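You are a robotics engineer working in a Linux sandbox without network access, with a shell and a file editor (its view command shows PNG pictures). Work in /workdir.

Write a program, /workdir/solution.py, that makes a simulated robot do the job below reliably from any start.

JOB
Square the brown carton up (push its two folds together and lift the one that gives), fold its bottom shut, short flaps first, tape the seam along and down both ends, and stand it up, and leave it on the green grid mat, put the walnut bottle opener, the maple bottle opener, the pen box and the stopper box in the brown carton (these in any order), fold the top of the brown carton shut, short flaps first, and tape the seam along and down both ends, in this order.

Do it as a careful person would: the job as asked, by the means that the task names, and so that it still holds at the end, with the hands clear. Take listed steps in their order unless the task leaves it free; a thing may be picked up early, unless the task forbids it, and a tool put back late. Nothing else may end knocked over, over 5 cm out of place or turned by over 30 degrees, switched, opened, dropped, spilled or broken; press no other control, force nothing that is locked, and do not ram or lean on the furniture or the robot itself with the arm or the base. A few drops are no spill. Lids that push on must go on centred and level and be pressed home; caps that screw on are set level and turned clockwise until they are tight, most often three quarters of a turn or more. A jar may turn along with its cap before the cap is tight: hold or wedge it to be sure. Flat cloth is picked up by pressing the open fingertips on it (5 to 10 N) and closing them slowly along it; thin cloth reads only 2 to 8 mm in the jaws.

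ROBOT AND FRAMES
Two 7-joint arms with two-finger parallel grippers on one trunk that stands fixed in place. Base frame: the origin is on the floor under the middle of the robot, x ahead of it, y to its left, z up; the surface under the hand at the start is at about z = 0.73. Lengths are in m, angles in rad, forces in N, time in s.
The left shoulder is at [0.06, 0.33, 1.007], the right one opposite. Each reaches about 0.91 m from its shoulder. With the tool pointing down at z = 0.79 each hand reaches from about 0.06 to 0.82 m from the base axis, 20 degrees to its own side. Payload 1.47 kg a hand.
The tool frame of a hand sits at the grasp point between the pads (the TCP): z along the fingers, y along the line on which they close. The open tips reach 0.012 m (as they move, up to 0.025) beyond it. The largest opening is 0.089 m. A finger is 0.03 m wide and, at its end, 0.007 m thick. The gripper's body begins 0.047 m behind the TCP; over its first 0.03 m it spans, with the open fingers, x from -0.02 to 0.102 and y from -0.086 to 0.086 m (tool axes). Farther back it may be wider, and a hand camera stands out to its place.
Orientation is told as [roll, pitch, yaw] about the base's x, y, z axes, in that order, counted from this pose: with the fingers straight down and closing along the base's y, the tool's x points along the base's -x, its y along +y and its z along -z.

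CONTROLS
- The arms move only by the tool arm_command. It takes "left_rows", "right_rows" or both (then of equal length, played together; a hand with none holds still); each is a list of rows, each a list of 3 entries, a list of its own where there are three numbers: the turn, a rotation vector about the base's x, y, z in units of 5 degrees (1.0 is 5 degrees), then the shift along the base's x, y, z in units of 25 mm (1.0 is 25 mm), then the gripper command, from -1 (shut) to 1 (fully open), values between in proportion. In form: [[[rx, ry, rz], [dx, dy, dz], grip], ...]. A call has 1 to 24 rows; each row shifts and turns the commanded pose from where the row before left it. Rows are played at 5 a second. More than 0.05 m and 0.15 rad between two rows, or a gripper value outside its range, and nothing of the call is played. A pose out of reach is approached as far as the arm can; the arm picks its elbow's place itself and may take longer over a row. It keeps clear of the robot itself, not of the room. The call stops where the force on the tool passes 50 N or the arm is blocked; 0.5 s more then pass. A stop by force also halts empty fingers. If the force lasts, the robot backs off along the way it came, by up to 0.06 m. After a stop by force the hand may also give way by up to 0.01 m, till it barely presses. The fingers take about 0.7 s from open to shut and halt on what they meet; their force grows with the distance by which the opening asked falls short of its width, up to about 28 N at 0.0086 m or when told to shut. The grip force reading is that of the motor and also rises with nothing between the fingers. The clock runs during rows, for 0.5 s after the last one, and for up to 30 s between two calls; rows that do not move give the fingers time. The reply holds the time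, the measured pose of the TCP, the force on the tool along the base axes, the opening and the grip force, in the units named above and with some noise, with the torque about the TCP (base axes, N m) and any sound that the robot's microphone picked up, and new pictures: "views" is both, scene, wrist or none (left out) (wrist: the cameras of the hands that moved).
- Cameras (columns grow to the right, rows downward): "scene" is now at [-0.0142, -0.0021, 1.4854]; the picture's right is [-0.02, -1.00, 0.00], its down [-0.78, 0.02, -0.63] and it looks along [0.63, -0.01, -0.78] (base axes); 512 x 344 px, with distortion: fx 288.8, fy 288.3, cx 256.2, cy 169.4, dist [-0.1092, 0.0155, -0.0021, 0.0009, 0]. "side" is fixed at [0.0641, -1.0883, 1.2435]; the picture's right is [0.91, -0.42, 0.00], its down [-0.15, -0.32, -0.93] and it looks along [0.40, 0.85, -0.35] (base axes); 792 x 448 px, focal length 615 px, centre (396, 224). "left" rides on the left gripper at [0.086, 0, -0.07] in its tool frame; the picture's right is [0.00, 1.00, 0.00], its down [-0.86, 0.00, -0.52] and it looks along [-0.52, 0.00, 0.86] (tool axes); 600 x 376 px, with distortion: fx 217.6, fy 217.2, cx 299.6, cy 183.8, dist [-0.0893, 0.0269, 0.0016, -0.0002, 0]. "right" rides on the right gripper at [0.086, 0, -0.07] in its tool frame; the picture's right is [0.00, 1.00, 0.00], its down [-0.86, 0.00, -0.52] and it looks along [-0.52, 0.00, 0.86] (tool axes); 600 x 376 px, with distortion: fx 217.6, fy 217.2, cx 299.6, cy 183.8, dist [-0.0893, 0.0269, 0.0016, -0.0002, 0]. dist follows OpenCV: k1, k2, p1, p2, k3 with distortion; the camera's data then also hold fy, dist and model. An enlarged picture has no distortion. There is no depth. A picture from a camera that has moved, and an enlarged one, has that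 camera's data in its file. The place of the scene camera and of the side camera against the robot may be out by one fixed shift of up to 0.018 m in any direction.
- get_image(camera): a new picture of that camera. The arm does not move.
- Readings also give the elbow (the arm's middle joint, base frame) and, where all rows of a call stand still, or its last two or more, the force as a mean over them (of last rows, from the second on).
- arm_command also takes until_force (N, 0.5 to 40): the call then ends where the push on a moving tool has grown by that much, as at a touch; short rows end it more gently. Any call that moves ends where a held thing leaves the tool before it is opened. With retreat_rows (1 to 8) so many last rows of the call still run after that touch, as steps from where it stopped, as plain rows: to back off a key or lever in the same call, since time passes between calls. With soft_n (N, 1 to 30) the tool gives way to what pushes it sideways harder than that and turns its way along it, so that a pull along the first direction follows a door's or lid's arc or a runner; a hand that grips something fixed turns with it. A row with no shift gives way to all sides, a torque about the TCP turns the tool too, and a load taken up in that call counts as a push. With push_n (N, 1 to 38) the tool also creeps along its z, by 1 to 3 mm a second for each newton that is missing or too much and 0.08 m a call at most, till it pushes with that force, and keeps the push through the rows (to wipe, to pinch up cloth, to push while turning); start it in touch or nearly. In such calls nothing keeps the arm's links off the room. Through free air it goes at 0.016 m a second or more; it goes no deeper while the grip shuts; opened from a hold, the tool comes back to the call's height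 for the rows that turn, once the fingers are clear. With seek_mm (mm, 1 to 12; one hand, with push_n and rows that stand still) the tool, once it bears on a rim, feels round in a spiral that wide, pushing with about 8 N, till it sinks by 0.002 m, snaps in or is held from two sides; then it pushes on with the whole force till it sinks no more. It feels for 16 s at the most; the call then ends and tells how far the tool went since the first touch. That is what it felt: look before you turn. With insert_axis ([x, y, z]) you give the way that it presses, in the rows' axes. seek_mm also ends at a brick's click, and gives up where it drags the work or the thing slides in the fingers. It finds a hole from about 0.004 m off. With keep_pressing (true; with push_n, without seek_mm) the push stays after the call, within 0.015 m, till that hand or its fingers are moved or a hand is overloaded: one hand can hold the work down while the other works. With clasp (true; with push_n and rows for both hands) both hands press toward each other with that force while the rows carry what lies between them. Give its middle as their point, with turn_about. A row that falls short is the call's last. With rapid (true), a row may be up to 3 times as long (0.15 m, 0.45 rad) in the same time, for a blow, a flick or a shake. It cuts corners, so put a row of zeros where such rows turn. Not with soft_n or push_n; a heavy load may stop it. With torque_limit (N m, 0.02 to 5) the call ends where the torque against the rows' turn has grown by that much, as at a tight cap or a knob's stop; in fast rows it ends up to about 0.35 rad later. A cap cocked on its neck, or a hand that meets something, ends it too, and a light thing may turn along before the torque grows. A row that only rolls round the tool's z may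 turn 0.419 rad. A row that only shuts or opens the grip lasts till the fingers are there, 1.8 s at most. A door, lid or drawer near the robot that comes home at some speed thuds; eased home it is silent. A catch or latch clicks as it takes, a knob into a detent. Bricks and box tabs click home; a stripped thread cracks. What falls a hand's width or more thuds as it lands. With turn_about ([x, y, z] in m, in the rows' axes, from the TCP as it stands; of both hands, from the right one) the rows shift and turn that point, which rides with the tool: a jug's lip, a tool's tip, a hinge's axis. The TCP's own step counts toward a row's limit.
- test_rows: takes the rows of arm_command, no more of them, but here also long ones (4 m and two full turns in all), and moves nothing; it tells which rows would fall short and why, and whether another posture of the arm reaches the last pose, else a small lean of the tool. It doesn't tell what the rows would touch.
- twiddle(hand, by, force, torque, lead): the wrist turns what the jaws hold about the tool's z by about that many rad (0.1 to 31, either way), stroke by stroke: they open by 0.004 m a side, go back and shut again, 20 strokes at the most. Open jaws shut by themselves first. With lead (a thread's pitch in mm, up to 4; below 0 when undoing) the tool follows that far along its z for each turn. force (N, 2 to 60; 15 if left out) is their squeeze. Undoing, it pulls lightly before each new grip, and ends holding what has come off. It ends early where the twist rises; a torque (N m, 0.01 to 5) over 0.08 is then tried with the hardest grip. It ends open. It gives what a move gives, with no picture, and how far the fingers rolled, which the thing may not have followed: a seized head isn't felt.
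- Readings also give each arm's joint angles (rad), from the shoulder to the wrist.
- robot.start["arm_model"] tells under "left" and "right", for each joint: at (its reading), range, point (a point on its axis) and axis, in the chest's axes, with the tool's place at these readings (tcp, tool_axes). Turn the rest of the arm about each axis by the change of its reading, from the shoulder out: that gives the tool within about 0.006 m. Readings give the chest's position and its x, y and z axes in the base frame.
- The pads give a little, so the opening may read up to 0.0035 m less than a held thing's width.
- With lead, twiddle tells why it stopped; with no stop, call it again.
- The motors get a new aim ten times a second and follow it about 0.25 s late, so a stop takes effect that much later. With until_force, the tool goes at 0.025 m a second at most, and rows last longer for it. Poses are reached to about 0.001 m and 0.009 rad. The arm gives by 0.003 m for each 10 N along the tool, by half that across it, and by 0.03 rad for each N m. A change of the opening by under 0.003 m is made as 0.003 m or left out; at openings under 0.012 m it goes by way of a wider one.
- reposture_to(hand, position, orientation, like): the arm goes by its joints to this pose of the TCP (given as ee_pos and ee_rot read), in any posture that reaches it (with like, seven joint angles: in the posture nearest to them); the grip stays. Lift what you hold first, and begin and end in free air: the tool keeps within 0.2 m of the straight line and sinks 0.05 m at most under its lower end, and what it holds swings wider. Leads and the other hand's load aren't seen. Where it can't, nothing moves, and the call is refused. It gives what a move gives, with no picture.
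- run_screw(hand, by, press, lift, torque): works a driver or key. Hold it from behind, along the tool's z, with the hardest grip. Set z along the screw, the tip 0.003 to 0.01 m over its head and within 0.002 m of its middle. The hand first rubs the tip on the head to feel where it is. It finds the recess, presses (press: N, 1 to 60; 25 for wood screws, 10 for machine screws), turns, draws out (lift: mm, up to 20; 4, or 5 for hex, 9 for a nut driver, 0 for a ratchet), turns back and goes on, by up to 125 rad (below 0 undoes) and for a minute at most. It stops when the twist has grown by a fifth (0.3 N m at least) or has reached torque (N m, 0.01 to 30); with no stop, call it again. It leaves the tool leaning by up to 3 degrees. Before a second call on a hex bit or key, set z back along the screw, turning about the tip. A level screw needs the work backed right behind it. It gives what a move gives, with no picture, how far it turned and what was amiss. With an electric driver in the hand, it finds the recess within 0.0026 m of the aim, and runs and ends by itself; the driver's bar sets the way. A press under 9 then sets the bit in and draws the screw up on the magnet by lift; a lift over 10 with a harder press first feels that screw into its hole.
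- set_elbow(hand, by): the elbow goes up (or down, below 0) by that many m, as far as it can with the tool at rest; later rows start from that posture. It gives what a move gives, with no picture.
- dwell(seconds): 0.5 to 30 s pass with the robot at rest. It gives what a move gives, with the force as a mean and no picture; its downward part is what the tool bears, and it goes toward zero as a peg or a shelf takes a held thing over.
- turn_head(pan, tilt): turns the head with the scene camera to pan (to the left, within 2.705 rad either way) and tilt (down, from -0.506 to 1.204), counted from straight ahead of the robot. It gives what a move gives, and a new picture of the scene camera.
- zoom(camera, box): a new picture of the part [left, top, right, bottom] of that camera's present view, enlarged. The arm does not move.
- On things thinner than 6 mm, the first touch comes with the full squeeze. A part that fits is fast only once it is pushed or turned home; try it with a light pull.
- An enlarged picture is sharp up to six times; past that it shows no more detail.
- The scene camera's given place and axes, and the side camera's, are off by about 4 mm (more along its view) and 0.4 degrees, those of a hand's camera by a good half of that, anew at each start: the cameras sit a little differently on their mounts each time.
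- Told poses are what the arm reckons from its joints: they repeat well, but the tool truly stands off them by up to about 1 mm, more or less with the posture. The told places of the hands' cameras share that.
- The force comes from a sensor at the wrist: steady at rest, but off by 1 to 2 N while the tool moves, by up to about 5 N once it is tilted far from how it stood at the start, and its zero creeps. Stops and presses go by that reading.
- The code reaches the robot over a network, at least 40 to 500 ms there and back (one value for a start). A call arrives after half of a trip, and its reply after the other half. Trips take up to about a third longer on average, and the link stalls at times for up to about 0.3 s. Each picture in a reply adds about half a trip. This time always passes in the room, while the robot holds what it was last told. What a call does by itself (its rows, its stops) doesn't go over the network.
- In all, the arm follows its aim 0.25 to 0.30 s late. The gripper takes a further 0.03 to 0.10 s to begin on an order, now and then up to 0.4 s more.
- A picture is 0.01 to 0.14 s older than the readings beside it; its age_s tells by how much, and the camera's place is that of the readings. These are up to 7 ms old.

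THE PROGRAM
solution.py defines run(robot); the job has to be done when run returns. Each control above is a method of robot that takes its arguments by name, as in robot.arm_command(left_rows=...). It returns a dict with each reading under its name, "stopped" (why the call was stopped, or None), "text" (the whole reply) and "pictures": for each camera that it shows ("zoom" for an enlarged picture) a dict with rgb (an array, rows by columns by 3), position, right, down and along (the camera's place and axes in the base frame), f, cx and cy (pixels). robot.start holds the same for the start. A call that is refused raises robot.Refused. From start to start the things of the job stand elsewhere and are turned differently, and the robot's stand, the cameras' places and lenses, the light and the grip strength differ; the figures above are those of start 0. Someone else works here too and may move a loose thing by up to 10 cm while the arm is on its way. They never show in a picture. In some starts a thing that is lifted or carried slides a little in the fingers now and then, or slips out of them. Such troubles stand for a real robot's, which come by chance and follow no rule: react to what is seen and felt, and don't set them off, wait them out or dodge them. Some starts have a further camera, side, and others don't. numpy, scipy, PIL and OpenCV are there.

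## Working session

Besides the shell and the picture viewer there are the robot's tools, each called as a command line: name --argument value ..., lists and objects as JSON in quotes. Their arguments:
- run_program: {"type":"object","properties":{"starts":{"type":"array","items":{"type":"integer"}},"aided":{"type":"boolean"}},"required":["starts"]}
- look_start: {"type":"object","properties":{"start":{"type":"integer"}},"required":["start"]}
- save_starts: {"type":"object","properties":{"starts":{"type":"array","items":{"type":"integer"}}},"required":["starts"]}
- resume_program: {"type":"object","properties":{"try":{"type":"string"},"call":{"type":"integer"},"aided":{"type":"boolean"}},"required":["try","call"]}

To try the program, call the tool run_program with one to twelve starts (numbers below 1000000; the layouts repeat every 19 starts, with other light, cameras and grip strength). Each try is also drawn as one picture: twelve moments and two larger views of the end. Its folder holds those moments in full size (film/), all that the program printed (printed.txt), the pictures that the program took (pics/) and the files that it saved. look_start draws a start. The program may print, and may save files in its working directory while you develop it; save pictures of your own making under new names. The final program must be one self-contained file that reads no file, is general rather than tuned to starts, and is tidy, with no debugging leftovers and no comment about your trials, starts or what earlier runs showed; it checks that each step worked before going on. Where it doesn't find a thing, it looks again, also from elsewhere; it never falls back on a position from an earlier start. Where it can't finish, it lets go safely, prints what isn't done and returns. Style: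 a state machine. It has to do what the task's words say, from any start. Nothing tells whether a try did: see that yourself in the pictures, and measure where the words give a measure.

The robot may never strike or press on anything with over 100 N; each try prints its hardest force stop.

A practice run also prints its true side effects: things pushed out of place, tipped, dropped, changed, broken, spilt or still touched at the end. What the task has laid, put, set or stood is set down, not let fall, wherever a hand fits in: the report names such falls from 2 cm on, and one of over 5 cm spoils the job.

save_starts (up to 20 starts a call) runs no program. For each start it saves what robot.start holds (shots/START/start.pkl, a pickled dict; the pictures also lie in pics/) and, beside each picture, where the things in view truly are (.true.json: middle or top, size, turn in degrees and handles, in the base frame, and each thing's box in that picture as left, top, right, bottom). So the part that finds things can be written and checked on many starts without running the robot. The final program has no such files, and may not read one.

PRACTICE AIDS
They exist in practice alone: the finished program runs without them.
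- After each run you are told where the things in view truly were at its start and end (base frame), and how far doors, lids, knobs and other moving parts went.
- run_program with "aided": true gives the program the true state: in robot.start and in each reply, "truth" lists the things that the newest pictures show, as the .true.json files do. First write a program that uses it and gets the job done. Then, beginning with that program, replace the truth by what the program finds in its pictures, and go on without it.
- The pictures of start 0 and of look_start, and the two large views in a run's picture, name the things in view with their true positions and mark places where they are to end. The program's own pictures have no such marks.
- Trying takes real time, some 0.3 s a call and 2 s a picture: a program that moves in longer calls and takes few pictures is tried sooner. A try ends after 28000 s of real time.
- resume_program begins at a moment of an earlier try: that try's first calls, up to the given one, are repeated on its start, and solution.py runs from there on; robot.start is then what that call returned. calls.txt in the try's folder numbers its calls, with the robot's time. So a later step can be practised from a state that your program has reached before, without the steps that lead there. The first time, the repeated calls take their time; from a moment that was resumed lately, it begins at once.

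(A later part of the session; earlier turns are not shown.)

```bash
cd /workdir; sed -n 380,760p src/d_job.py
```

```text
            width = min(WIDEST, 2 * (HALF_WIDE - 0.057 * sin(angle) + BOARD / 2 * cos(angle)))
            tips = box.at(0, 0.075, HALF_HIGH + 0.057 * cos(angle) + BOARD / 2 * sin(angle) + lift)
            return Aim(tips - axes @ vec(-0.015, 0, tip_reach(width)), axes, width)

        arms.go('left', Aim(box.at(0, 0.2, 0.2), axes, WIDEST), astride(36, 0.04), rest=2)
        self.free['left'] = arms.force('left')
        arms.go('left', astride(36), *(astride(angle) for angle in np.linspace(40, 90, 13)), astride(90, -0.007), step=0.015, rest=2)
        self.press_flaps()
        self.holding_flaps = True
        return 'take_gun'

    def press_flaps(self):
        self.arms.press('left', -EZ, 17, self.free['left'], 1800, 0.015)

    # -- tape

    def gun_grasp(self, gun, lift=0.0, width=None):
        return Aim(gun.at(*GUN_GRASP) + lift * EZ, gun.axes @ GUN_HOLD, width)

    def gun_ready(self):
        """The pose between the gun's place and the carton, with the wrist already bent back."""
        return Aim(*self.arms.chain['right'].forward(np.array(POSTURE['tape']))[:2])

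    def roller(self, along, over, tilt):
        """The right hand's pose that puts the roller at a place in the seam's plane, with the handle leaning ahead."""
        box = self.box
        gun = turn(-box.ex, tilt) @ np.column_stack([-EZ, -box.ey, -box.ex])
        return Aim(box.at(0, along, TOP + over) + gun @ (self.hold.point - GUN_ROLLER), gun @ self.hold.axes)

    def roller_place(self):
        """Where the roller is, in the numbers that roller() takes."""
        point, axes = self.arms.pose('right')
        gun = self.box.axes.T @ axes @ self.hold.axes.T
        _, along, height = self.box.local(point) - gun @ (self.hold.point - GUN_ROLLER)
        return along, height - TOP, np.arctan2(-gun[1, 0], -gun[2, 0]) / DEG

    def see_hold(self):
        """Takes account of how the gun has shifted in the fingers, unless that is too much to tape with."""
        _, _, deeper, pitch, _ = self.eyes.gun_in_hand() - self.first_seen
        if abs(pitch) > 6.5 or abs(deeper) > 0.008:
            raise Trouble('the tape gun has turned in the fingers')
        self.hold = Aim(GUN_GRASP + deeper * EZ, turn(EY, pitch) @ GUN_HOLD)

    def find_gun_below(self, gun):
        self.arms.go('right', Aim(gun.at(-0.02, 0, 0.15), gun.axes @ GUN_HOLD, WIDEST), step=0.03)
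        return self.eyes.gun(gun, camera='right')

    def take_gun(self):
        arms = self.arms
        above = self.gun_grasp(self.gun, 0.16)
        arms.go('right', Aim(vec(above.point[0] - 0.05, min(above.point[1], self.box.point[1] - 0.28), 1.05)))
        arms.swing_to('right', above.point, above.axes, POSTURE['gun'])
        gun = self.find_gun_below(self.gun)
        if apart(gun, self.gun) > 0.03:
            self.gun_home = gun
        self.gun = gun
        arms.go('right', self.gun_grasp(gun, 0.12, 0.05), self.gun_grasp(gun, 0.06), step=0.02)
        arms.approach(right=[self.gun_grasp(gun)])
        self.done.discard(STEPS[-1])
        arms.grasp('right', GUN, 0.018, 0.028)
        self.first_seen = self.eyes.gun_in_hand()
        arms.go('right', self.gun_grasp(gun, 0.02), step=0.005)
        arms.go('right', self.gun_grasp(gun, 0.12), step=0.01)
        if not self.holding_flaps:
            return 'put_gun'
        # The gun's weight twists it in the fingers most while the hand points down, so the hand leans before it speeds up.
        arms.go('right', Aim(vec(0.6, -0.55, 1.02), turn(EY, -35) @ arms.axes['right']), step=0.01, swing=0.04)
        ready = self.gun_ready()
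        arms.swing_to('right', ready.point, ready.axes, POSTURE['tape'])
        self.see_hold()
        return 'first_end'

    def first_end(self):
        """Sticks the tape to the right end wall and rolls it up that wall and onto the seam."""
        arms, box = self.arms, self.box
        wall = -END - ROLLER_RADIUS
        arms.go('right', self.roller(wall - 0.08, 0, -40), self.roller(wall - 0.03, -0.03, -40), step=0.03)
        self.see_hold()
        self.press_flaps()
        arms.go('right', self.roller(wall - 0.008, -TAIL, -40), step=0.01, rest=3)
        arms.heard('rip')
        edge = wall - 0.014 + arms.press('right', box.ey, 4.8, arms.force('right'), 900, 0.03)
        arms.go('right', self.roller(edge + 0.004, -0.002, -25), self.roller(edge + 0.0025, 0.009, -20),
                self.roller(edge + 0.005, 0.018, -10), self.roller(edge + 0.03, 0.018, 10), step=0.005, swing=0.1, rest=3)
        if not arms.heard('rip'):
            raise Trouble('the tape did not stick to the end wall')
        self.free['right'] = arms.force('right')
        ride = 0.018 - arms.press('right', -EZ, 5.5, self.free['right'], 3000, 0.016)
        longer = (self.roller_place()[1] - ROLLER_RADIUS) / cos(10)
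        self.hold = Aim(self.hold.point - longer * EX, self.hold.axes)
        self.ride, self.far = ride - longer * cos(10), edge + longer * sin(40) - 2 * wall
        arms.go('right', self.roller(-0.04, self.ride, 10), step=0.005)
        return 'seam'

    def seam(self):
        """The left hand makes way, and the roller goes along the seam, kept pressing."""
        arms, box = self.arms, self.box
        self.holding_flaps = False
        arms.shift('left', 0.025 * EZ, step=0.005)
        arms.go('left', Aim(box.at(0, 0.25, 0.17)), Aim(vec(0.55, 0.33, 1.2), leaning(-box.ey, box.ey, 10), 0.045))
        for leg in np.split(np.linspace((-0.04, 10), (self.far - 0.022, 65), 16)[1:], 3):
            arms.go('right', *(self.roller(along, self.ride - 0.002 * sin(tilt) ** 2, tilt) for along, tilt in leg), step=0.009, rest=2)
            self.ride -= arms.press('right', -EZ, 5.2, self.free['right'], 1500, 0.01)
        return 'last_end'

    def last_end(self):
        """The left hand holds the carton down by its middle, since the roller is about to push it sideways."""
        arms, box = self.arms, self.box
        back = unit(box.ey - box.ex)
        axes = leaning(-back, back, 17)
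        tips = box.at(0, 0, TOP) - axes @ vec(-FINGER_HALF, 0, tip_reach(0.045))
        arms.go('left', Aim(box.at(0, 0.2, 0.31), axes), Aim(box.at(0, 0.07, 0.21)), Aim(tips + 0.05 * EZ), Aim(tips + 0.004 * EZ), rest=3)
        arms.press('left', -EZ, 13, arms.force('left'), 1500, 0.028)
        return 'down_end'

    def down_end(self):
        """Rolls the tape over the edge and down the left end wall, and tips the gun till its blade cuts."""
        arms, box, far = self.arms, self.box, self.far
        arms.go('right', self.roller(far - 0.012, self.ride - 0.002, 66), self.roller(far - 0.004, 0.004, 67),
                self.roller(far - 0.001, -0.003, 68), self.roller(far - 0.001, -0.01, 70), step=0.003, rest=3)
        wall = far - 0.001 - arms.press('right', -box.ey, 5.2, self.free['right'], 900, 0.016)
        sag = -0.01 - self.roller_place()[1]
        arms.go('right', self.roller(wall, sag - TAIL, 70), step=0.005, rest=2)
        arms.heard('snap')
        for tilt in (50, 41, 37, 32, 27):
            arms.go('right', self.roller(wall + max(0.0015, 0.0273 * sin(66 - tilt) - 0.012), sag - TAIL, tilt), swing=0.06, rest=2)
            if arms.heard('snap'):
                return 'leave_seam'
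        raise Trouble('no cut was heard')

    def leave_seam(self):
        """Takes the gun off the carton, then the left hand unless it holds the flaps, and the gun back the way it came."""
        arms, box = self.arms, self.box
        along, over, tilt = self.roller_place()
        if over < 0.025:
            along += np.sign(along) * np.interp(abs(along), [HALF_LONG - 0.01, END], [0, 0.025])
            arms.go('right', self.roller(along, over + 0.004, tilt), self.roller(along, 0.03, 60 if along > 0.1 else tilt), step=0.015)
        if not self.holding_flaps and arms.point['left'][2] < box.point[2] + 0.2:
            arms.shift('left', 0.03 * EZ, step=0.01)
            arms.go('left', Aim(box.at(0, 0.07, 0.21)), Aim(box.at(0, 0.2, 0.31)), Aim(vec(0.5, 0.33, 1.2)))
        way_back = (0.05, 0.07, 40), (-0.1, 0.07, 0), (-0.24, 0.04, -30)
        arms.go('right', *(self.roller(*key) for key in way_back if key[0] < along), self.gun_ready())
        return 'put_gun' if 'right' in arms.loads else 'review_gun'

    def put_gun(self):
        arms, home = self.arms, self.gun_home
        above = self.gun_grasp(home, 0.22)
        arms.swing_to('right', above.point, above.axes, POSTURE['gun'])
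        arms.go('right', self.gun_grasp(home, 0.02), step=0.02, rest=2)
        arms.go('right', self.gun_grasp(home, -0.002), step=0.003, touch=7)
        arms.release('right', 0.05)
        arms.go('right', Aim(arms.point['right'] + 0.07 * EZ), step=0.02)
        self.gun = self.find_gun_below(home)
        if self.holding_flaps or apart(self.gun, home) > 0.025:
            return 'take_gun'
        self.done.add(STEPS[-1])
        arms.go('right', self.gun_grasp(home, 0.25))
        return 'check_tape'

    def check_tape(self):
        """Looks at the seam and at both end walls; where tape is missing, another strip is laid."""
        arms = self.arms
        box = self.see_carton(SHUT)
        shares = []
        for hand in HANDS:
            out = SIDE[hand] * box.ey
            arms.swing_to(hand, box.at(0, SIDE[hand] * 0.19, 0.15), leaning(out, out - 0.5 * box.ex, 28), POSTURE['fold'][hand])
            arms.go(hand, Aim(width=WIDEST))
            shares += self.eyes.tape_shares(box, hand)
        arms.move(**{hand: [Aim(box.at(0, SIDE[hand] * 0.27, 0.19))] for hand in HANDS})
        if min(shares) < 0.8:
            print('the tape does not cover the seam and both ends')
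            arms.park(*HANDS)
            return 'shut'
        self.done.add('fold and tape its ' + ('top' if self.upright else 'bottom'))
        return 'finish' if self.upright else 'turn_over'

    # -- standing the carton up

    def clasp(self, place, roll, gap):
        """Both hands' fingertips at the end walls of the carton, which is rolled about its length."""
        aims, rolled = {}, turn(place.ey, roll)
        for hand, level in zip(HANDS, (110, 40)):
            pitch = np.interp(roll, [0, level, 180], [22, 0, -54])
            out = SIDE[hand] * place.ey
            axes = rolled @ tool(-cos(pitch) * out - sin(pitch) * EZ, EZ)
            away = END + FINGER_HALF * abs(sin(pitch)) + gap
            over = -0.01 + np.sign(pitch) * FINGER_HALF * (1 - cos(pitch))
            aims[hand] = Aim(place.point + away * out + over * rolled[:, 2] - tip_reach(0.06) * axes[:, 2], axes, 0.06)
        return aims

    def carry(self, box, keys):
        """Clasps the carton, carries it through some places and rolls, sets it down at the last and lets go."""
        arms = self.arms

        def both(*poses):
            aims = [self.clasp(*pose) for pose in poses]
            return {hand: [aim[hand] for aim in aims] for hand in HANDS}

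        for hand, aim in self.clasp(box, 0, 0.06).items():
            arms.swing_to(hand, aim.point + 0.1 * EZ, aim.axes, POSTURE['clasp'][hand])
        arms.move(step=0.025, rest=2, **both((box, 0, 0.05), (box, 0, 0.008)))
        free = {hand: arms.force(hand) for hand in HANDS}
        for gap in np.arange(-0.002, -0.016, -0.002):
            arms.move(step=0.004, rest=2, **both((box, 0, gap)))
            if min(SIDE[hand] * box.ey @ (arms.force(hand) - free[hand]) for hand in HANDS) > 7:
                break
        else:
            raise Trouble('the carton was not between the hands')
        goal, roll = keys[-1]
        keys = [(Place(*box.at(0, 0, 0.025), box.yaw), 0), *keys[:-1], (Place(*goal.at(0, 0, 0.03), goal.yaw), roll)]
        arms.move(step=0.015, swing=0.1, **both(*((*key, gap) for key in keys)))
        arms.move(step=0.005, **both((Place(*goal.at(0, 0, 0.001), goal.yaw), roll, gap)))
        arms.move(step=0.003, **both((goal, roll, 0.01)))
        arms.move(**{hand: [Aim(aim.point + 0.02 * EZ), Aim(aim.point + 0.22 * EZ)] for hand, aim in self.clasp(goal, roll, 0.04).items()})
        self.box = self.work = goal

    def turn_over(self):
        work = self.work_place(0.042, TABLE + HALF_HIGH + 0.002)
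        air = Place(work.point[0] - 0.03, work.point[1], 0.92, work.yaw)
        self.carry(self.see_carton(SHUT), [(air, roll) for roll in range(10, 181, 10)] + [(work, 180)])
        self.upright = True
        self.arms.park(*HANDS)
        self.see_carton(OPEN)
        self.done.add('stand it up on the mat')
        return 'pick'

    def shift_carton(self):
        """Brings a carton that has been moved back to the work place."""
        self.carry(self.box, [(self.work, 0)])
        return 'review_carton'

    # -- filling

    def grip_on(self, name, place, way, pitch, roll):
        """The left hand's pose round a good, with its camera toward one of the good's ends."""
        good = GOODS[name]
        _, wide, high = good.size
        ahead = way * place.ex
        axes = turn(ahead, roll) @ leaning(ahead, -ahead, pitch)
        lowest = max(0.003, high - 0.02 - 0.03 * sin(pitch) - wide * abs(sin(roll)))
        level = lowest + FINGER_HALF * sin(pitch) + (wide / 2 + 0.007) * abs(sin(roll))
        tips = vec(*place.point[:2], TABLE + level) + good.offset * ahead
        return Aim(tips - tip_reach(wide) * axes[:, 2], axes, wide + 0.022)

    def room_at_carton(self, aim):
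        """The gap between the standing carton and a hand in a pose."""
        half = aim.width / 2 + 0.0415
        corners = vec(*([x, y, -0.06] for x in (-0.02, 0.02) for y in (-half, half)),
                      [0.102, 0.025, -0.07], [0.102, -0.025, -0.07], [-0.0625, 0, -0.115], [0, 0.052, -0.12], [0, -0.052, -0.12])
        seen = np.abs(self.box.local(aim.point + corners @ aim.axes.T)[:, :2]) - (HALF_WIDE, HALF_LONG)
        return seen.max(axis=1).min() - 0.005

    def best_grip(self, name, place, pitches, rolls):
        """The way, pitch and roll of the plainest grip that the arm reaches, or None."""
        back = unit((self.arms.chain['left'].points[1] - place.point) * (1, 1, 0))

        def merit(choice):
            aim = self.grip_on(name, place, *choice)
            if self.arms.spare_reach('left', aim) < 0.005 or choice[0] * place.ex @ back > cos(35):
                return -np.inf
            return (1000 * min(self.room_at_carton(aim), 0.012) + 100 * min(self.arms.spare_reach('left', aim), 0.04)
                    - 0.5 * abs(choice[2]) - 0.1 * choice[1] - choice[0] * place.ex @ back)

        choice = max(product((1, -1), pitches, rolls), key=merit)
        return None if merit(choice) == -np.inf else choice

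    def pick(self):
        arms, name = self.arms, self.waiting[0]
        place = self.goods[name]
        choice = self.best_grip(name, place, [GOODS[name].pitch], (0, 7, -7))
        direct = choice is not None and (place is self.spot or self.room_at_carton(self.grip_on(name, place, *choice)) > 0)
        if not direct:
            choice = self.best_grip(name, place, (15, 25, 35, 45), (0, 7, -7, 14, -14))
        if choice is None:
            raise Trouble(f'the {name} is out of reach')
        grip = self.grip_on(name, place, *choice)
        arms.swing_to('left', self.over(grip), grip.axes, POSTURE['fill'])
        arms.go('left', Aim(grip.point - 0.12 * grip.axes[:, 2], width=grip.width))
        seen = self.eyes.good(name, place, camera='left')
        if apart(seen, place) > 0.02:
            raise Trouble(f'the {name} has been moved')
        place = self.goods[name] = Place(*seen.point, place.yaw + (seen.yaw - place.yaw + 90) % 180 - 90)
        grip = self.grip_on(name, place, *choice)
        arms.go('left', Aim(grip.point - 0.06 * grip.axes[:, 2], grip.axes), step=0.02)
        arms.approach(left=[grip])
        arms.grasp('left', name, GOODS[name].size[2] - 0.004, GOODS[name].size[1] + 0.004)
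        self.held = grip.axes.T @ (vec(*place.point[:2], TABLE) - grip.point)
        self.spot = self.spot or place
        self.choice = choice
        arms.go('left', Aim(grip.point + 0.03 * EZ - 0.01 * grip.axes[:, 2]), Aim(self.over(grip)), step=0.025)
        return 'stow' if direct else 'fetch'

    def over(self, grip):
        """A point in free air over a grip."""
        back = unit((self.arms.chain['left'].points[1] - grip.point) * (1, 1, 0))
        return grip.point - 0.1 * grip.axes[:, 2] + 0.11 * EZ + 0.04 * back

    def hub(self):
        """A point in free air beside the carton."""
        return vec(self.box.point[0] - 0.03, self.box.point[1] + 0.33, 0.98)

    def set_down(self, point, slack):
        """Lowers the good to a point, and lets go where it touches unless that is too far above."""
        arms = self.arms
        for touch in (2.5, 4):
            arms.go('left', Aim(rows=2))
            arms.go('left', Aim(point - 0.008 * EZ), step=0.003, touch=touch)
            if arms.point['left'][2] - point[2] < 0.008:
                break
        if arms.point['left'][2] - point[2] > slack:
            raise Trouble(f'the {self.waiting[0]} met something on its way down')
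        arms.release('left', arms.width('left') + 0.009)

    def fetch(self):
        """Lays a good that was out of easy reach where the first one lay."""
        arms, name = self.arms, self.waiting[0]
        way, pitch, _ = self.choice
        place = Place(*self.spot.point, self.spot.yaw + (0 if way * self.spot.ex @ vec(0.9, -0.4, 0) > 0 else 180))
        grip = self.grip_on(name, place, way, pitch, 0)
        arms.swing_to('left', self.over(grip), grip.axes, POSTURE['fill'])
        arms.go('left', Aim(grip.point + 0.08 * EZ), Aim(grip.point + 0.04 * EZ), step=0.025)
        self.set_down(grip.point, 0.05)
        arms.go('left', Aim(grip.point - 0.06 * grip.axes[:, 2]), Aim(self.over(grip)), step=0.025)
        self.goods[name] = self.spot = place
        return 'pick'

    def stow(self):
        """Lays the good in its berth: the stopper box on the floor at one end, the others on each other at the other."""
        arms, name = self.arms, self.waiting[0]
        good = GOODS[name]
        arms.swing_to('left', self.hub(), leaning(-self.box.ey, self.box.ey, 30), POSTURE['fill'])
        box = self.see_carton(OPEN)

        def axes(pitch, roll, yaw):
            return turn(EZ, yaw) @ turn(box.ey, roll) @ leaning(-box.ey, box.ey, pitch)

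        under = sum(other.size[2] for key, other in GOODS.items()
                    if key not in self.waiting and other.berth[1] * good.berth[1] > 0)
        level = -HALF_HIGH + 1.5 * BOARD + under + good.size[1] / 2 * abs(sin(good.roll))
        berth = axes(good.pitch, good.roll, BERTH_YAW)
        down = box.at(*good.berth, level) - berth @ self.held
        along = min(0.02, box.local(down)[1])
        way_in = [Aim(box.at(0, along, 0.205), axes(30, 0, 0)), Aim(box.at(0, along, 0.105), axes(max(17, good.pitch), 0, 0)),
                  Aim(down + 0.03 * EZ, berth)]
        arms.go('left', way_in[0], rest=2)
        try:
            if arms.go('left', *way_in[1:], step=0.008, swing=0.04, touch=5):
                raise Trouble(f'the {name} met something on its way into the carton')
            self.set_down(down, 0.02)
            arms.shift('left', -0.012 * berth[:, 2], step=0.015)
        finally:
            way_out = [aim for aim in way_in[:0:-1] if aim.point[2] > arms.point['left'][2]]
            arms.go('left', *way_out, way_in[0], step=0.015, swing=0.06)
        self.done.add(f'put the {self.waiting.pop(0)} in')
        self.eyes.peek('inside', ['left'])  # DEV
        arms.go('left', Aim(self.hub()))
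        if self.waiting:
            return 'pick'
        arms.park('left')
        return 'short_flaps'

    def finish(self):
        self.arms.park(*HANDS)
        print('The job is done.')
        return 'stop'


def run(robot):
    job, state = Job(robot), 'survey'
    while state != 'stop':
        state = job.step(state)
```

```bash
cd /workdir; cat dev.py; cat tools/lg; cat tmp/wrapper.py; cat exp_sq.py; cat tools/dry.py; cat tools/plan.py
```

```text
"""development harness: logging, truth, state save/restore"""
import sys,os,pickle,json,time,traceback; sys.path.insert(0,'/workdir')
import numpy as np, main as M, lib
from main import *
np.set_printoptions(precision=4,suppress=True,linewidth=220)
CAMS=pickle.load(open('/workdir/shots/0/start.pkl','rb'))
LO,HI=np.array(CAMS['arm_model']['left']['range']).T
SHOWQ=False
class Spy:
    """wraps the robot: counts calls, keeps the truth, logs"""
    def __init__(s,robot,n0=0):
        s._r=robot; s.start=robot.start; s.Refused=robot.Refused; s.n=n0; s.truth={}; s.seen=set(); s.last=robot.start; s.note(robot.start); s.showq=SHOWQ; s.at={}; s.job=None; s.goods=False; s.prev=None; s.log=open('log.txt','w')
    def note(s,r):
        if r.get('truth'): s.seen={t['name'] for t in r['truth']}
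        for t in r.get('truth') or []: s.truth[t['name']]=t
        if 'left_ee_pos' in r: s.last=r
    def moved(s):
        """loose things that changed place, and the place of held things in the hand"""
        o=''; job=s.job
        for n in(*GOODS,'red tape gun','green grid mat'):
            if n not in s.seen: continue
            t=s.truth[n]; p=np.array(t.get('centre',t.get('top'))); hand=None
            for h,(name,_) in (job.arms.loads.items() if job else()):
                if name in n: hand=h
            if hand:
                R=Rotation.from_euler('xyz',s.last[hand+'_ee_rot']).as_matrix()@HAND_DOWN; p=R.T@(p-s.last[hand+'_ee_pos'])
            k=(hand,p,t['yaw']); old=s.at.get(n)
            if old is None or old[0]!=hand or np.linalg.norm(old[1]-p)>(0.003 if hand else 0.005) or (not hand and abs((old[2]-k[2]+90)%180-90)>4):
                s.at[n]=k
                if old: o+=f" [{n.split()[-2] if 'gun' in n else n[:3]} {'in' if hand else 'at'} {np.round(p*1000).astype(int).tolist()}{'' if hand else ' y%.0f t%s'%(t['yaw'],t.get('tilt'))}]"
        return o
    def rol(s):
        J=s.job; t=s.truth.get('red tape gun')
        if not(J and J.hold and 'right' in J.arms.loads and getattr(J,'now','') in('first_end','down_end')): return ''
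        old=J.arms.reading; J.arms.reading=s.last; a=J.roller_place(); p,R=J.arms.pose('right'); J.arms.reading=old; o=f' rol {a[0]*1e3:.1f} {a[1]*1e3:.1f} {a[2]:.0f}'
        if 'red tape gun' in s.seen:
            c=np.array(t['centre']); z=-R[:,2]; e=c-np.array(t['handles'][0]); e=unit(e); z=unit(z-e*(z@e)); x=turn(z,-np.degrees(np.arctan2(0.0173,0.0933)))@e; y=np.cross(z,x)
            q=J.box.local(c+0.1432*x-0.051*y); o+=f' true {q[1]*1e3:.1f} {(q[2]-TOP)*1e3:.1f} x{q[0]*1e3:.1f}'
        return o
    def ang(s):
        T=s.truth
        if 'brown carton' not in T: return ''
        a=' '.join(''.join(w[0] for w in n.split()[2:])[:2]+'%d'%t['now']+('' if n in s.seen else '?') for n,t in sorted(T.items()) if 'now' in t and t['now'] and not n.endswith(('back wall','right wall')) and abs(t['now'])>2.5)
        if s.goods and T['brown carton']['centre'][2]<0.79 and 'pen box' in T:
            c=T['brown carton']; B=Place(*c['centre'],c['yaw']+90)
            for n in GOODS:
                d=B.axes.T@(np.array(T[n]['centre'])-B.at(-0.077,0,-0.05))
                if abs(d[0])<0.08 and abs(d[1])<0.12 and n in s.seen: a+=f" {n[:3]}{np.round(d*1000).astype(int).tolist()}/{(T[n]['yaw']-B.yaw+45)%90-45:.0f}/{T[n].get('tilt')}"
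        c=T['brown carton']; a+=' c%s y%s t%s'%(c['centre'],c['yaw'],c['tilt']); k=a.replace('?',''); same=k==getattr(s,'prev',None); s.prev=k; return '' if same else a
    def __getattr__(s,name):
        f=getattr(s._r,name)
        def call(**k):
            s.n+=1
            try: r=f(**k)
            except s.Refused as e:
                print(s.n,name,'REFUSED',e,file=s.log,flush=True); raise
            s.note(r)
            if name in('arm_command','reposture_to','set_elbow'):
                fr=sys._getframe(1)
                while fr.f_back and not isinstance(fr.f_locals.get('self'),M.Job) and fr.f_code.co_filename.endswith('main.py'): fr=fr.f_back
                o=f"{s.n} {fr.f_code.co_name}:{fr.f_lineno} t{r['clock']:.0f}"
                for h in HANDS:
                    if not(h+'_rows' in k or k.get('hand')==h):
                        if np.linalg.norm(r[h+'_ft_force'])>3: o+=f" {h[0]}{np.linalg.norm(r[h+'_ft_force']):.0f}N"
                    else:
                        q=np.array(r[h+'_joint angles']); m=np.minimum(q-LO,HI-q)
                        o+=f" {h[0].upper()}{np.round(r[h+'_ee_pos'],3).tolist()} F{np.round(r[h+'_ft_force'],1).tolist()} w{r[h+'_gripper_width']*1000:.0f}".replace(', ',' ')
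                        if m.min()<0.25: o+=f' !J{m.argmin()+1}={q[m.argmin()]:.2f}'
                        if (name=='reposture_to' and k.get('hand')==h) or (s.showq and h+'_rows' in k): o+=(' q'+str(np.round(q,1).tolist())+' e'+str(np.round(r[h+'_elbow'],2).tolist())).replace(', ',' ')
                ex=[l[:260] if 'reach' in l else l[:90] for l in r['text'].split('\n') if l and not l.startswith(('clock','left_','right_','chest','head','left joints','right joints','stops so far'))]
                print(o+s.rol(),s.ang()+s.moved(),*ex,file=s.log,flush=True)
            return r
        return call
def tplace(t,flip=False):
    yaw=t['yaw']+(90 if t['size'][1]>t['size'][0] else 0)
    return Place(*t['centre'],yaw)
def true_place(T,name):
    try:
        if name in GOODS: return tplace(T[name])
        if name==GUN: return Place(*T['red tape gun']['centre'],T['red tape gun']['yaw'])
        t=T['brown carton']; sh=T['brown carton left wall']['now']
        if name!='standing carton': return Place(*t['centre'][:2],TABLE,t['yaw']+90,sh)
        l,r=(np.array(T[f'brown carton {h} wall']['centre']) for h in HANDS)
        if (l-r)[1]<0: l,r=r,l
        d=l-r; return Place(*(l+r)/2,np.degrees(np.arctan2(d[1],d[0]))-90,sh)
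    except KeyError: return None
RealEyes=M.Eyes
class TruthEyes(RealEyes):
    """the real eyes, with every look saved and compared with the truth"""
    def view(s,camera,picture):
        v=RealEyes.view(s,camera,picture); v.rec=dict(camera=camera,picture=picture,balls=s.arms.balls(camera),white=v.white,fault=s.faults[camera]); s.recs=getattr(s,'recs',[])+[v.rec]; return v
    def peek(s,name,hands,shape=None):
        s.recs=[]
        for h in hands: s.glance(h)
        if shape is not None: s.zoom(np.vstack(shape)*(1,1,0)+(0,0,s.arms.point['right'][2]-0.05),0.08)
        pickle.dump(dict(name=name,views=s.recs,truth=s.robot.truth,box=s.robot.job.box,pose={h:s.arms.pose(h) for h in HANDS},reading={k:v for k,v in s.arms.reading.items() if k!='pictures'}),open(f'p{s.robot.n:03d}_{name}.pkl','wb')); s.recs=[]
    def gun_in_hand(s):
        s.recs=[]; n=None
        try: n=RealEyes.gun_in_hand(s); return n
        finally:
            t=s.robot.truth.get('red tape gun'); p,R=s.arms.pose('right'); o=''
            if t: c=R.T@(np.array(t['centre'])-p); e=R.T@(np.array(t['handles'][0])-p)-c; o=f"true {np.round(c*1000,1)} {np.degrees(np.arctan2(e[2],e[0])):.1f}"
            print('   hold',None if n is None else np.round(n*[1e3,1e3,1e3,1,1],1),o,file=s.robot.log,flush=True)
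            pickle.dump(dict(views=s.recs,truth=s.robot.truth,pose={h:s.arms.pose(h) for h in HANDS}),open(f'p{s.robot.n:03d}_gun.pkl','wb')); s.recs=[]
    def tape_shares(s,box,hand):
        s.recs=[]; r=RealEyes.tape_shares(s,box,hand); print('   tape',hand,np.round(r,2),file=s.robot.log,flush=True)
        pickle.dump(dict(views=s.recs,truth=s.robot.truth,box=box),open(f'p{s.robot.n:03d}_tape.pkl','wb')); s.recs=[]; return r
    def calibrate(s,views):
        m=RealEyes.calibrate(s,views); t=s.robot.truth.get('green grid mat'); pickle.dump(dict(views=s.recs,truth=s.robot.truth),open('v_cal.pkl','wb')); s.recs=[]
        print('   cal',np.round((m.point-t['top'])[:2]*1000,1) if t else m.point,round(m.yaw,2),{c[0]:np.round(f*1000,1).tolist() for c,f in s.faults.items()},file=s.robot.log); return m
    def seek(s,name,views,guess,*a,**k):
        r=None; s.recs=[]
        try: r=RealEyes.seek(s,name,views,guess,*a,**k); return r
        finally:
            t=true_place(s.robot.truth,name); pickle.dump(dict(name=name,views=s.recs,guess=guess,true=t,truth=s.robot.truth,got=r),open(f'v{s.robot.n:03d}_{name.split()[0]}.pkl','wb'))
            o='none' if r is None else f"q{r.score:.2f} {np.round(r.form).astype(int).tolist()} "+(f"at {np.round(r.place.point[:2],3)} {r.place.yaw:.0f}" if t is None else f"err {np.round((r.place.point-t.point)[:2]*1000,1)} {(r.place.yaw-t.yaw+90)%180-90:.1f} sh{t.shear:.0f}")
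            print('   see',name,s.recs[-1]['camera'] if s.recs else '',len(s.recs),o,file=s.robot.log,flush=True); s.recs=[]
def snap(job,name,pt=None,rad=0.2,cam='side'):
    pt=job.box.point+0.04*EZ if pt is None else pt
    c=CAMS['pictures'][cam]; u=lib.proj(c,pt); d=(pt-c['position'])@c['along']; k=c['f']*rad/d; H,W=c['rgb'].shape[:2]
    try: lib.save(job.robot.zoom(camera=cam,box=[int(b) for b in(max(0,u[0]-k*W/H),max(0,u[1]-k),min(W,u[0]+k*W/H),min(H,u[1]+k))])['pictures']['zoom'],name)
    except job.robot.Refused: pass
SKIP=('robot','arms','eyes')
def drive(robot,resume=None,state='survey',until='stop',truth=True,snaps=True,after=None,force=None,patch=None):
    mem=pickle.load(open(resume,'rb')) if resume else None
    spy=Spy(robot,mem['n'] if mem else 0)
    M.Eyes=TruthEyes
    if mem: spy.start=dict(mem['start'],**{k:v for k,v in robot.start.items() if k!='pictures'}); spy.start.update({k:v for k,v in mem['reading'].items() if k not in robot.start})
    job=spy.job=M.Job(spy)
    if mem:
        job.__dict__.update(mem['job']); job.arms.point,job.arms.axes,job.arms.opening,job.arms.loads=mem['arms']; state=mem['state']; spy.truth={**mem['truth'],**spy.truth}
        job.eyes.__dict__.update(mem.get('eyes',{})); state=force or state; job.__dict__.update(patch or {})
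    t0=time.time(); said=[]; M.print=lambda *a:(said.append(a),print('!!',*a),print('!!',*a,file=spy.log))
    try:
        while True:
            pickle.dump(dict(n=spy.n,state=state,job={k:v for k,v in job.__dict__.items() if k not in SKIP},arms=(job.arms.point,job.arms.axes,job.arms.opening,job.arms.loads),truth=spy.truth,
                eyes={k:v for k,v in job.eyes.__dict__.items() if k not in('robot','r','arms','recs')},
                reading={k:v for k,v in job.arms.reading.items() if k!='pictures'},start={k:v for k,v in spy.start.items() if k!='pictures'}),open(f'm{spy.n:03d}_{state}.pkl','wb'))
            if state in(until,'stop'): break
            print(f'{spy.n}:{state}',end=' '); print('==',state,file=spy.log)
            old=job.now=state; nf=len(said); state=job.step(state)
            if (snaps or len(said)>nf and state!='stop') and job.box is not None: snap(job,f's{spy.n:03d}_{old}')
        if after: after(job)
    except Trouble as e:
        print('TROUBLE',e); print('TROUBLE',e,file=spy.log); snap(job,'s999',job.mat.point+0.15*EZ,0.3)
    except Exception: traceback.print_exc(file=sys.stdout)
    spy.log.close(); print('real',round(time.time()-t0))
    return job
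#!/bin/bash
# print log of the last (or given) run, optionally from a pattern on
d=${D:-$(ls -d /workdir/runs/* | tail -1)}
if [ -n "$1" ]; then sed -n "/== $1/,\$p" $d/log.txt | cut -c1-${W:-220}; else cut -c1-${W:-220} $d/log.txt; fi
import sys; sys.path.insert(0,'/workdir')
from dev import *
def run(robot): drive(robot,snaps=False)
import sys; sys.path.insert(0,'/workdir')
from dev import *
def trial(job,configs):
    self=job; arms,flat=job.arms,job.box; T=job.robot
    for hand in HANDS:
        out = SIDE[hand] * flat.ey
        arms.swing_to(hand, flat.at(0, FOLD[hand], 0.17) + 0.02 * out, tool(-EZ, out), POSTURE['fold'][hand])
    fold = {hand: flat.at(0, FOLD[hand], 0) for hand in HANDS}
    out = {hand: SIDE[hand] * flat.ey for hand in HANDS}
    arms.move(**{hand: [Aim(fold[hand] + 0.021 * out[hand] + 0.08 * EZ, width=0.05)] for hand in HANDS})
    home={hand:(fold[hand] + 0.021 * out[hand] + 0.025 * EZ,arms.axes[hand]) for hand in HANDS}
    for tilt,ll,lr,up in configs:
        arms.approach(**{hand: [Aim(*home[hand])] for hand in HANDS})
        arms.shift('left', -0.003 * out['left'])
        arms.shift('right', -0.026 * out['right'], step=0.001, touch=4)
        arms.shift('right', -0.005 * out['right'], rest=2)
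        contact = vec(-0.015, 0, 0.018); axes=dict(arms.axes)
        A,C=(arms.point[h]+axes[h]@contact for h in HANDS); d=np.linalg.norm(A-C); ax=np.cross(EZ,flat.ey)
        def hold(k,squeeze):
            t=tilt*k; la=turn(ax,ll*k)@axes['left']; ra=turn(ax,lr*k)@axes['right']; c=C+up*k*EZ
            return dict(left=Aim(c+(d-squeeze)*(cos(t)*flat.ey+sin(t)*EZ)-la@contact,la),right=Aim(c-ra@contact,ra))
        def run(keys,**o): aims=[hold(*k) for k in keys]; arms.move(**{h:[a[h] for a in aims] for h in HANDS},**o)
        run([(k,0.002*k) for k in np.linspace(0,1,12)[1:]],rest=2); o=f'cfg {tilt},{ll},{lr},{up}:'
        for s in np.arange(0.002,0.04,0.003):
            run([(1,s)],rest=2); F=np.linalg.norm(arms.force('left')); lw=T.truth['brown carton left wall']['now']; o+=f' {F:.0f}N/{lw:.1f}'
            if lw>6 or F>30: break
        run([(1,0.002)],step=0.003); run([(k,0.002*k) for k in np.linspace(1,0,12)[1:]])
        arms.move(step=0.002,**{hand: [Aim(*home[hand])] for hand in HANDS}); print(o,'->',T.truth['brown carton left wall']['now'],flush=True)
    arms.move(**{hand: [Aim(home[hand][0]+0.1*EZ)] for hand in HANDS})
def go(robot,pkl,configs):
    drive(robot,resume=pkl,until='square',snaps=False,after=lambda job:trial(job,configs))
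"""kinematic dry run with min-norm tracking: spare reach and joint limits per state"""
import warnings; warnings.simplefilter('ignore'); import sys,json,os; sys.path.insert(0,'/workdir/tools')
from layouts import things
from plan import *
from dev import tplace
import dev
class Fake:
    class Refused(Exception): pass
    def __init__(s,S,T):
        s.start=S; s.r={k:v for k,v in S.items() if k!='pictures'}; s.r.update(stopped=None,text='heard: rip snap',truth=list(T.values())); s.pose={h:(np.array(S[h+'_ee_pos']),HAND_DOWN) for h in HANDS}; s.q={h:np.array(S[h+'_joint angles']) for h in HANDS}; s.bad={}; s.state=''; s.n=0
    def where(s):
        fr=sys._getframe(1)
        while not isinstance(fr.f_locals.get('self'),M.Job): fr=fr.f_back
        return fr
    def note(s,k,v):
        fr=s.where(); J=fr.f_locals['self']; k=f"{s.state}{(J.waiting+['end'])[0][:3] if s.state in('stow','pick','fetch') else '^'*J.upright}:{fr.f_lineno} {k}"; s.bad[k]=min(s.bad.get(k,9),v)
    def put(s,h,p,R,seed=None):
        s.pose[h]=p,R; sp=REACH-np.linalg.norm(p-WRIST*R[:,2]-CH[h].points[1])
        if sp<0.008: s.note(h[0]+'reach',sp)
        q=track(h,[Aim(p,R)],s.q[h],0.03)[-1] if seed is None else CH[h].solve(p,R,np.array(seed),ease=False)
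        if q is None:
            if sp>0.008: s.note(h[0]+'STALL',0)
        else:
            s.q[h]=q; m=np.minimum(q-CH[h].low,CH[h].high-q)
            if m.min()<0.02: s.note(h[0]+f'J{m.argmin()+1}',m.min())
        s.r[h+'_ee_pos']=p; s.r[h+'_ee_rot']=Rotation.from_matrix(R@HAND_DOWN).as_euler('xyz'); s.r[h+'_joint angles']=s.q[h]
    def arm_command(s,**k):
        fr=s.where(); J=fr.f_locals['self']
        for h in HANDS:
            p,R=s.pose[h]; rows=k.get(h+'_rows',[])
            for i,(t,d,g) in enumerate(rows):
                assert np.linalg.norm(d)<=2.0001 and np.linalg.norm(t)*5*DEG<=0.1501,(fr.f_lineno,t,d)
                p=p+np.array(d)*0.025; R=turn(t,5)@R
                if i%2==1 or i==len(rows)-1: s.put(h,p,R)
                s.r[h+'_gripper_width']=max((g+1)/2*WIDEST,{'left':0.04 if s.state in('pick','stow','fetch') else 0.003,'right':0.022 if s.state in('take_gun','first_end','seam','last_end','down_end','leave_seam','put_gun') else 0.003}[h])
            out=unit((s.pose[h][0]-s.pose[HANDS[h=='left']][0])); s.r[h+'_ft_force']=out*(s.n if s.state=='turn_over' else 0)
        s.n+=3*(s.state=='turn_over'); guard=False; f=sys._getframe(1)
        while f: guard|=f.f_code.co_name=='approach'; f=f.f_back
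        s.r['stopped']='touch' if k.get('until_force',5)!=5 and not guard else None
        return dict(s.r)
    def reposture_to(s,hand,position,orientation,like):
        s.swings=getattr(s,'swings',0)+1; q0=s.q[hand]; s.put(hand,np.array(position),Rotation.from_euler('xyz',orientation).as_matrix()@HAND_DOWN,like); s.r['stopped']=None
        p=np.array([CH[hand].forward(q0+(s.q[hand]-q0)*k)[0] for k in np.linspace(0,1,11)]); a,b=p[0],p[-1]
        t=np.clip((p-a)@(b-a)/((b-a)@(b-a)+1e-9),0,1); d=np.linalg.norm(p-a-t[:,None]*(b-a),axis=1).max(); sink=min(a[2],b[2])-p[:,2].min()
        J=s.where().f_locals['self']; b=J.box
        if b is not None:
            lie=b.point[2]<0.74; top=(0.745 if s.state in('make_room','square') else 0.87) if lie else b.point[2]+(0.05 if s.state in('take_gun','put_gun','turn_over','finish','check_tape') and not(s.state=='turn_over' and J.upright) else 0.124)
            half=vec(0.125,0.2) if lie else vec(0.08,0.16 if b.shear<80 else 0.115); worst=9
            for k in np.linspace(0,1,15):
                t,R=CH[hand].forward(q0+(s.q[hand]-q0)*k)[:2]
                parts=[(0,0.04,0.015,0.012),(0,-0.04,0.015,0.012),(0,0.06,-0.055,0.025),(0,-0.06,-0.055,0.025),(0,0,-0.1,0.06),(0.085,0,-0.08,0.035),(0,0,-0.2,0.06)]
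                if hand in J.arms.loads: parts+=[(-0.196,0.034,0,0.03),(-0.09,0,0,0.06),(0.1,0,0,0.015)] if hand=='right' else[(0.075,0,0.02,0.02),(-0.075,0,0.02,0.02)]
                for x in parts:
                    w=t+R@x[:3]; o=np.r_[np.abs(b.local(w)[:2])-half,w[2]-top]; worst=min(worst,np.linalg.norm(np.maximum(o,0))-x[3],w[2]-x[3]-0.77)
            if worst<0.025: s.note(hand[0]+'CLOSE',worst)
        if d>0.2: s.note(hand[0]+'swing',0.2-d)
        if sink>0.05: s.note(hand[0]+'sink',0.05-sink)
        return dict(s.r)
def press(s,hand,way,n,free,k,most):
    d=0 if most==0.01 else 0.006 if k==3000 else 0.008; s.shift(hand,d*way); return d
GUNS=json.load(open('/workdir/tools/guns.json'))
def dry(n):
    T=things(n); r=Fake(pickle.load(open(f'/workdir/shots/{n}/start.pkl','rb')),T); m=T['green grid mat']['top']; t=T['brown carton']
    class E:
        def __init__(s,*a): s.first=True
        def __getattr__(s,k): return lambda *a,**kw:None
        def calibrate(s,v): return Place(*m,0)
        def good(s,name,guess,span=None,*a,**k): return tplace(T[name]) if span and span[0]>0.2 else guess
        def gun(s,*a,**k): return Place(*GUNS[str(n)])
        def flat_carton(s,guess,*a):
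            if s.first: s.first=False; return Place(*t['centre'][:2],TABLE,t['yaw']+90)
            return guess
        def lying_carton(s,guess): return guess
        def standing_carton(s,guess,*a,**k): return guess,np.array(a[0])
        def gun_in_hand(s): return np.zeros(5)
        def tape_shares(s,*a): return [1,1]
    os.chdir('/workdir/tmp'); spy=dev.Spy(r)
    M.Eyes=E; M.Arms.press=press; M.print=lambda *a:None; j=spy.job=M.Job(spy); st='survey'; seq=[]
    try:
        while st!='stop':
            r.state=st; old=st; st=getattr(j,st)()
            if old==st=='make_room': st='square'; seq.append('drag')
            if st=='fetch': seq.append('fetch '+j.waiting[0][:3])
    except Trouble as e: seq.append(f'TROUBLE {r.state} {e}')
    print(n,np.round(j.box.point[:2],3),r.swings,seq,'; '.join(f'{k} {v:.3f}' for k,v in r.bad.items() if ' lJ' not in k and ' rJ' not in k or '-v' in sys.argv),flush=True)
if __name__=='__main__':
    for n in (list(map(int,[a for a in sys.argv[1:] if a!='-v'])) or range(19)): dry(n)
"""offline IK checks with the program's own Chain"""
import sys; sys.path.insert(0,'/workdir')
import pickle, numpy as np, main as M
from main import *
np.set_printoptions(precision=2,suppress=True,linewidth=200)
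S=pickle.load(open('/workdir/shots/0/start.pkl','rb'))
class R:
    start=S
    Refused=Exception
def job(box=None):
    j=M.Job(R); j.box=box; return j
CH=job().arms.chain
def elbow(h,q):
    c=CH[h]; T=Rotation.from_rotvec(c.axes*(q-c.zero)[:,None]).as_matrix(); Rm,s=np.eye(3),np.zeros(3); P=[]
    for p,t in zip(c.points,T):
        P.append(Rm@p+s); s,Rm=s+Rm@(p-t@p),Rm@t
    return P
def follow(h,aims,seed,show=1):
    q=np.array(seed,float)
    for i,a in enumerate(aims):
        n=CH[h].solve(a.point,a.axes,q)
        if n is None: print(' none',a.point); continue
        q=n
        if i%show==0 or i==len(aims)-1: print(' ',a.point,q,'room %.2f'%CH[h].room(q),'e',elbow(h,q)[3],'w',elbow(h,q)[5])
    return q
def track(h,aims,q,step=0.01):
    """min-norm tracking as the robot does it; returns the joints at each small step (None at the end if it stalls)"""
    c=CH[h]; q=np.array(q,float); out=[q]; p0,R0=c.forward(q)[:2]
    for a in aims:
        p1=p0 if a.point is None else a.point; R1=R0 if a.axes is None else a.axes
        w=turn_vector(R1@R0.T); n=int(max(np.linalg.norm(p1-p0)/step,np.linalg.norm(w)/0.04))+1
        for k in np.arange(1,n+1)/n:
            p,Rm=p0+(p1-p0)*k,Rotation.from_rotvec(w*k).as_matrix()@R0
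            for it in range(12):
                t,r,J,_=c.forward(q); e=np.r_[p-t,0.3*turn_vector(Rm@r.T)]
                if np.linalg.norm(e)<1e-4: break
                free=np.ones(7)
                for _ in range(3):
                    Jf=J*free; dq=Jf.T@np.linalg.solve(Jf@Jf.T+1e-5*np.eye(6),e)
                    hit=((q>=c.high-1e-6)&(dq>0))|((q<=c.low+1e-6)&(dq<0))
                    if not hit.any(): break
                    free[hit]=0
                q=np.clip(q+dq*min(1,0.3/np.abs(dq).max()),c.low,c.high)
            else:
                if np.linalg.norm(e)>3e-3: return out+[None]
            out.append(q)
        p0,R0=p1,R1
    return out
def manifold(h,q,n=40,ds=0.1):
    c=CH[h]; p,Rm=c.forward(np.array(q))[:2]; res=[]
    for sg in(-1,1):
        x=np.array(q,float); prev=None; part=[]
        for i in range(n):
            v=np.linalg.svd(c.forward(x)[2])[2][-1]; v=v*(np.sign(v@prev) if prev is not None else sg*np.sign(v[0])); prev=v
            x=c.solve(p,Rm,x+ds*v,ease=False)
            if x is None or c.room(x)<0.01: break
            part.append(x)
        res=part[::-1]+[np.array(q)] if sg<0 else res+part
    return res
```

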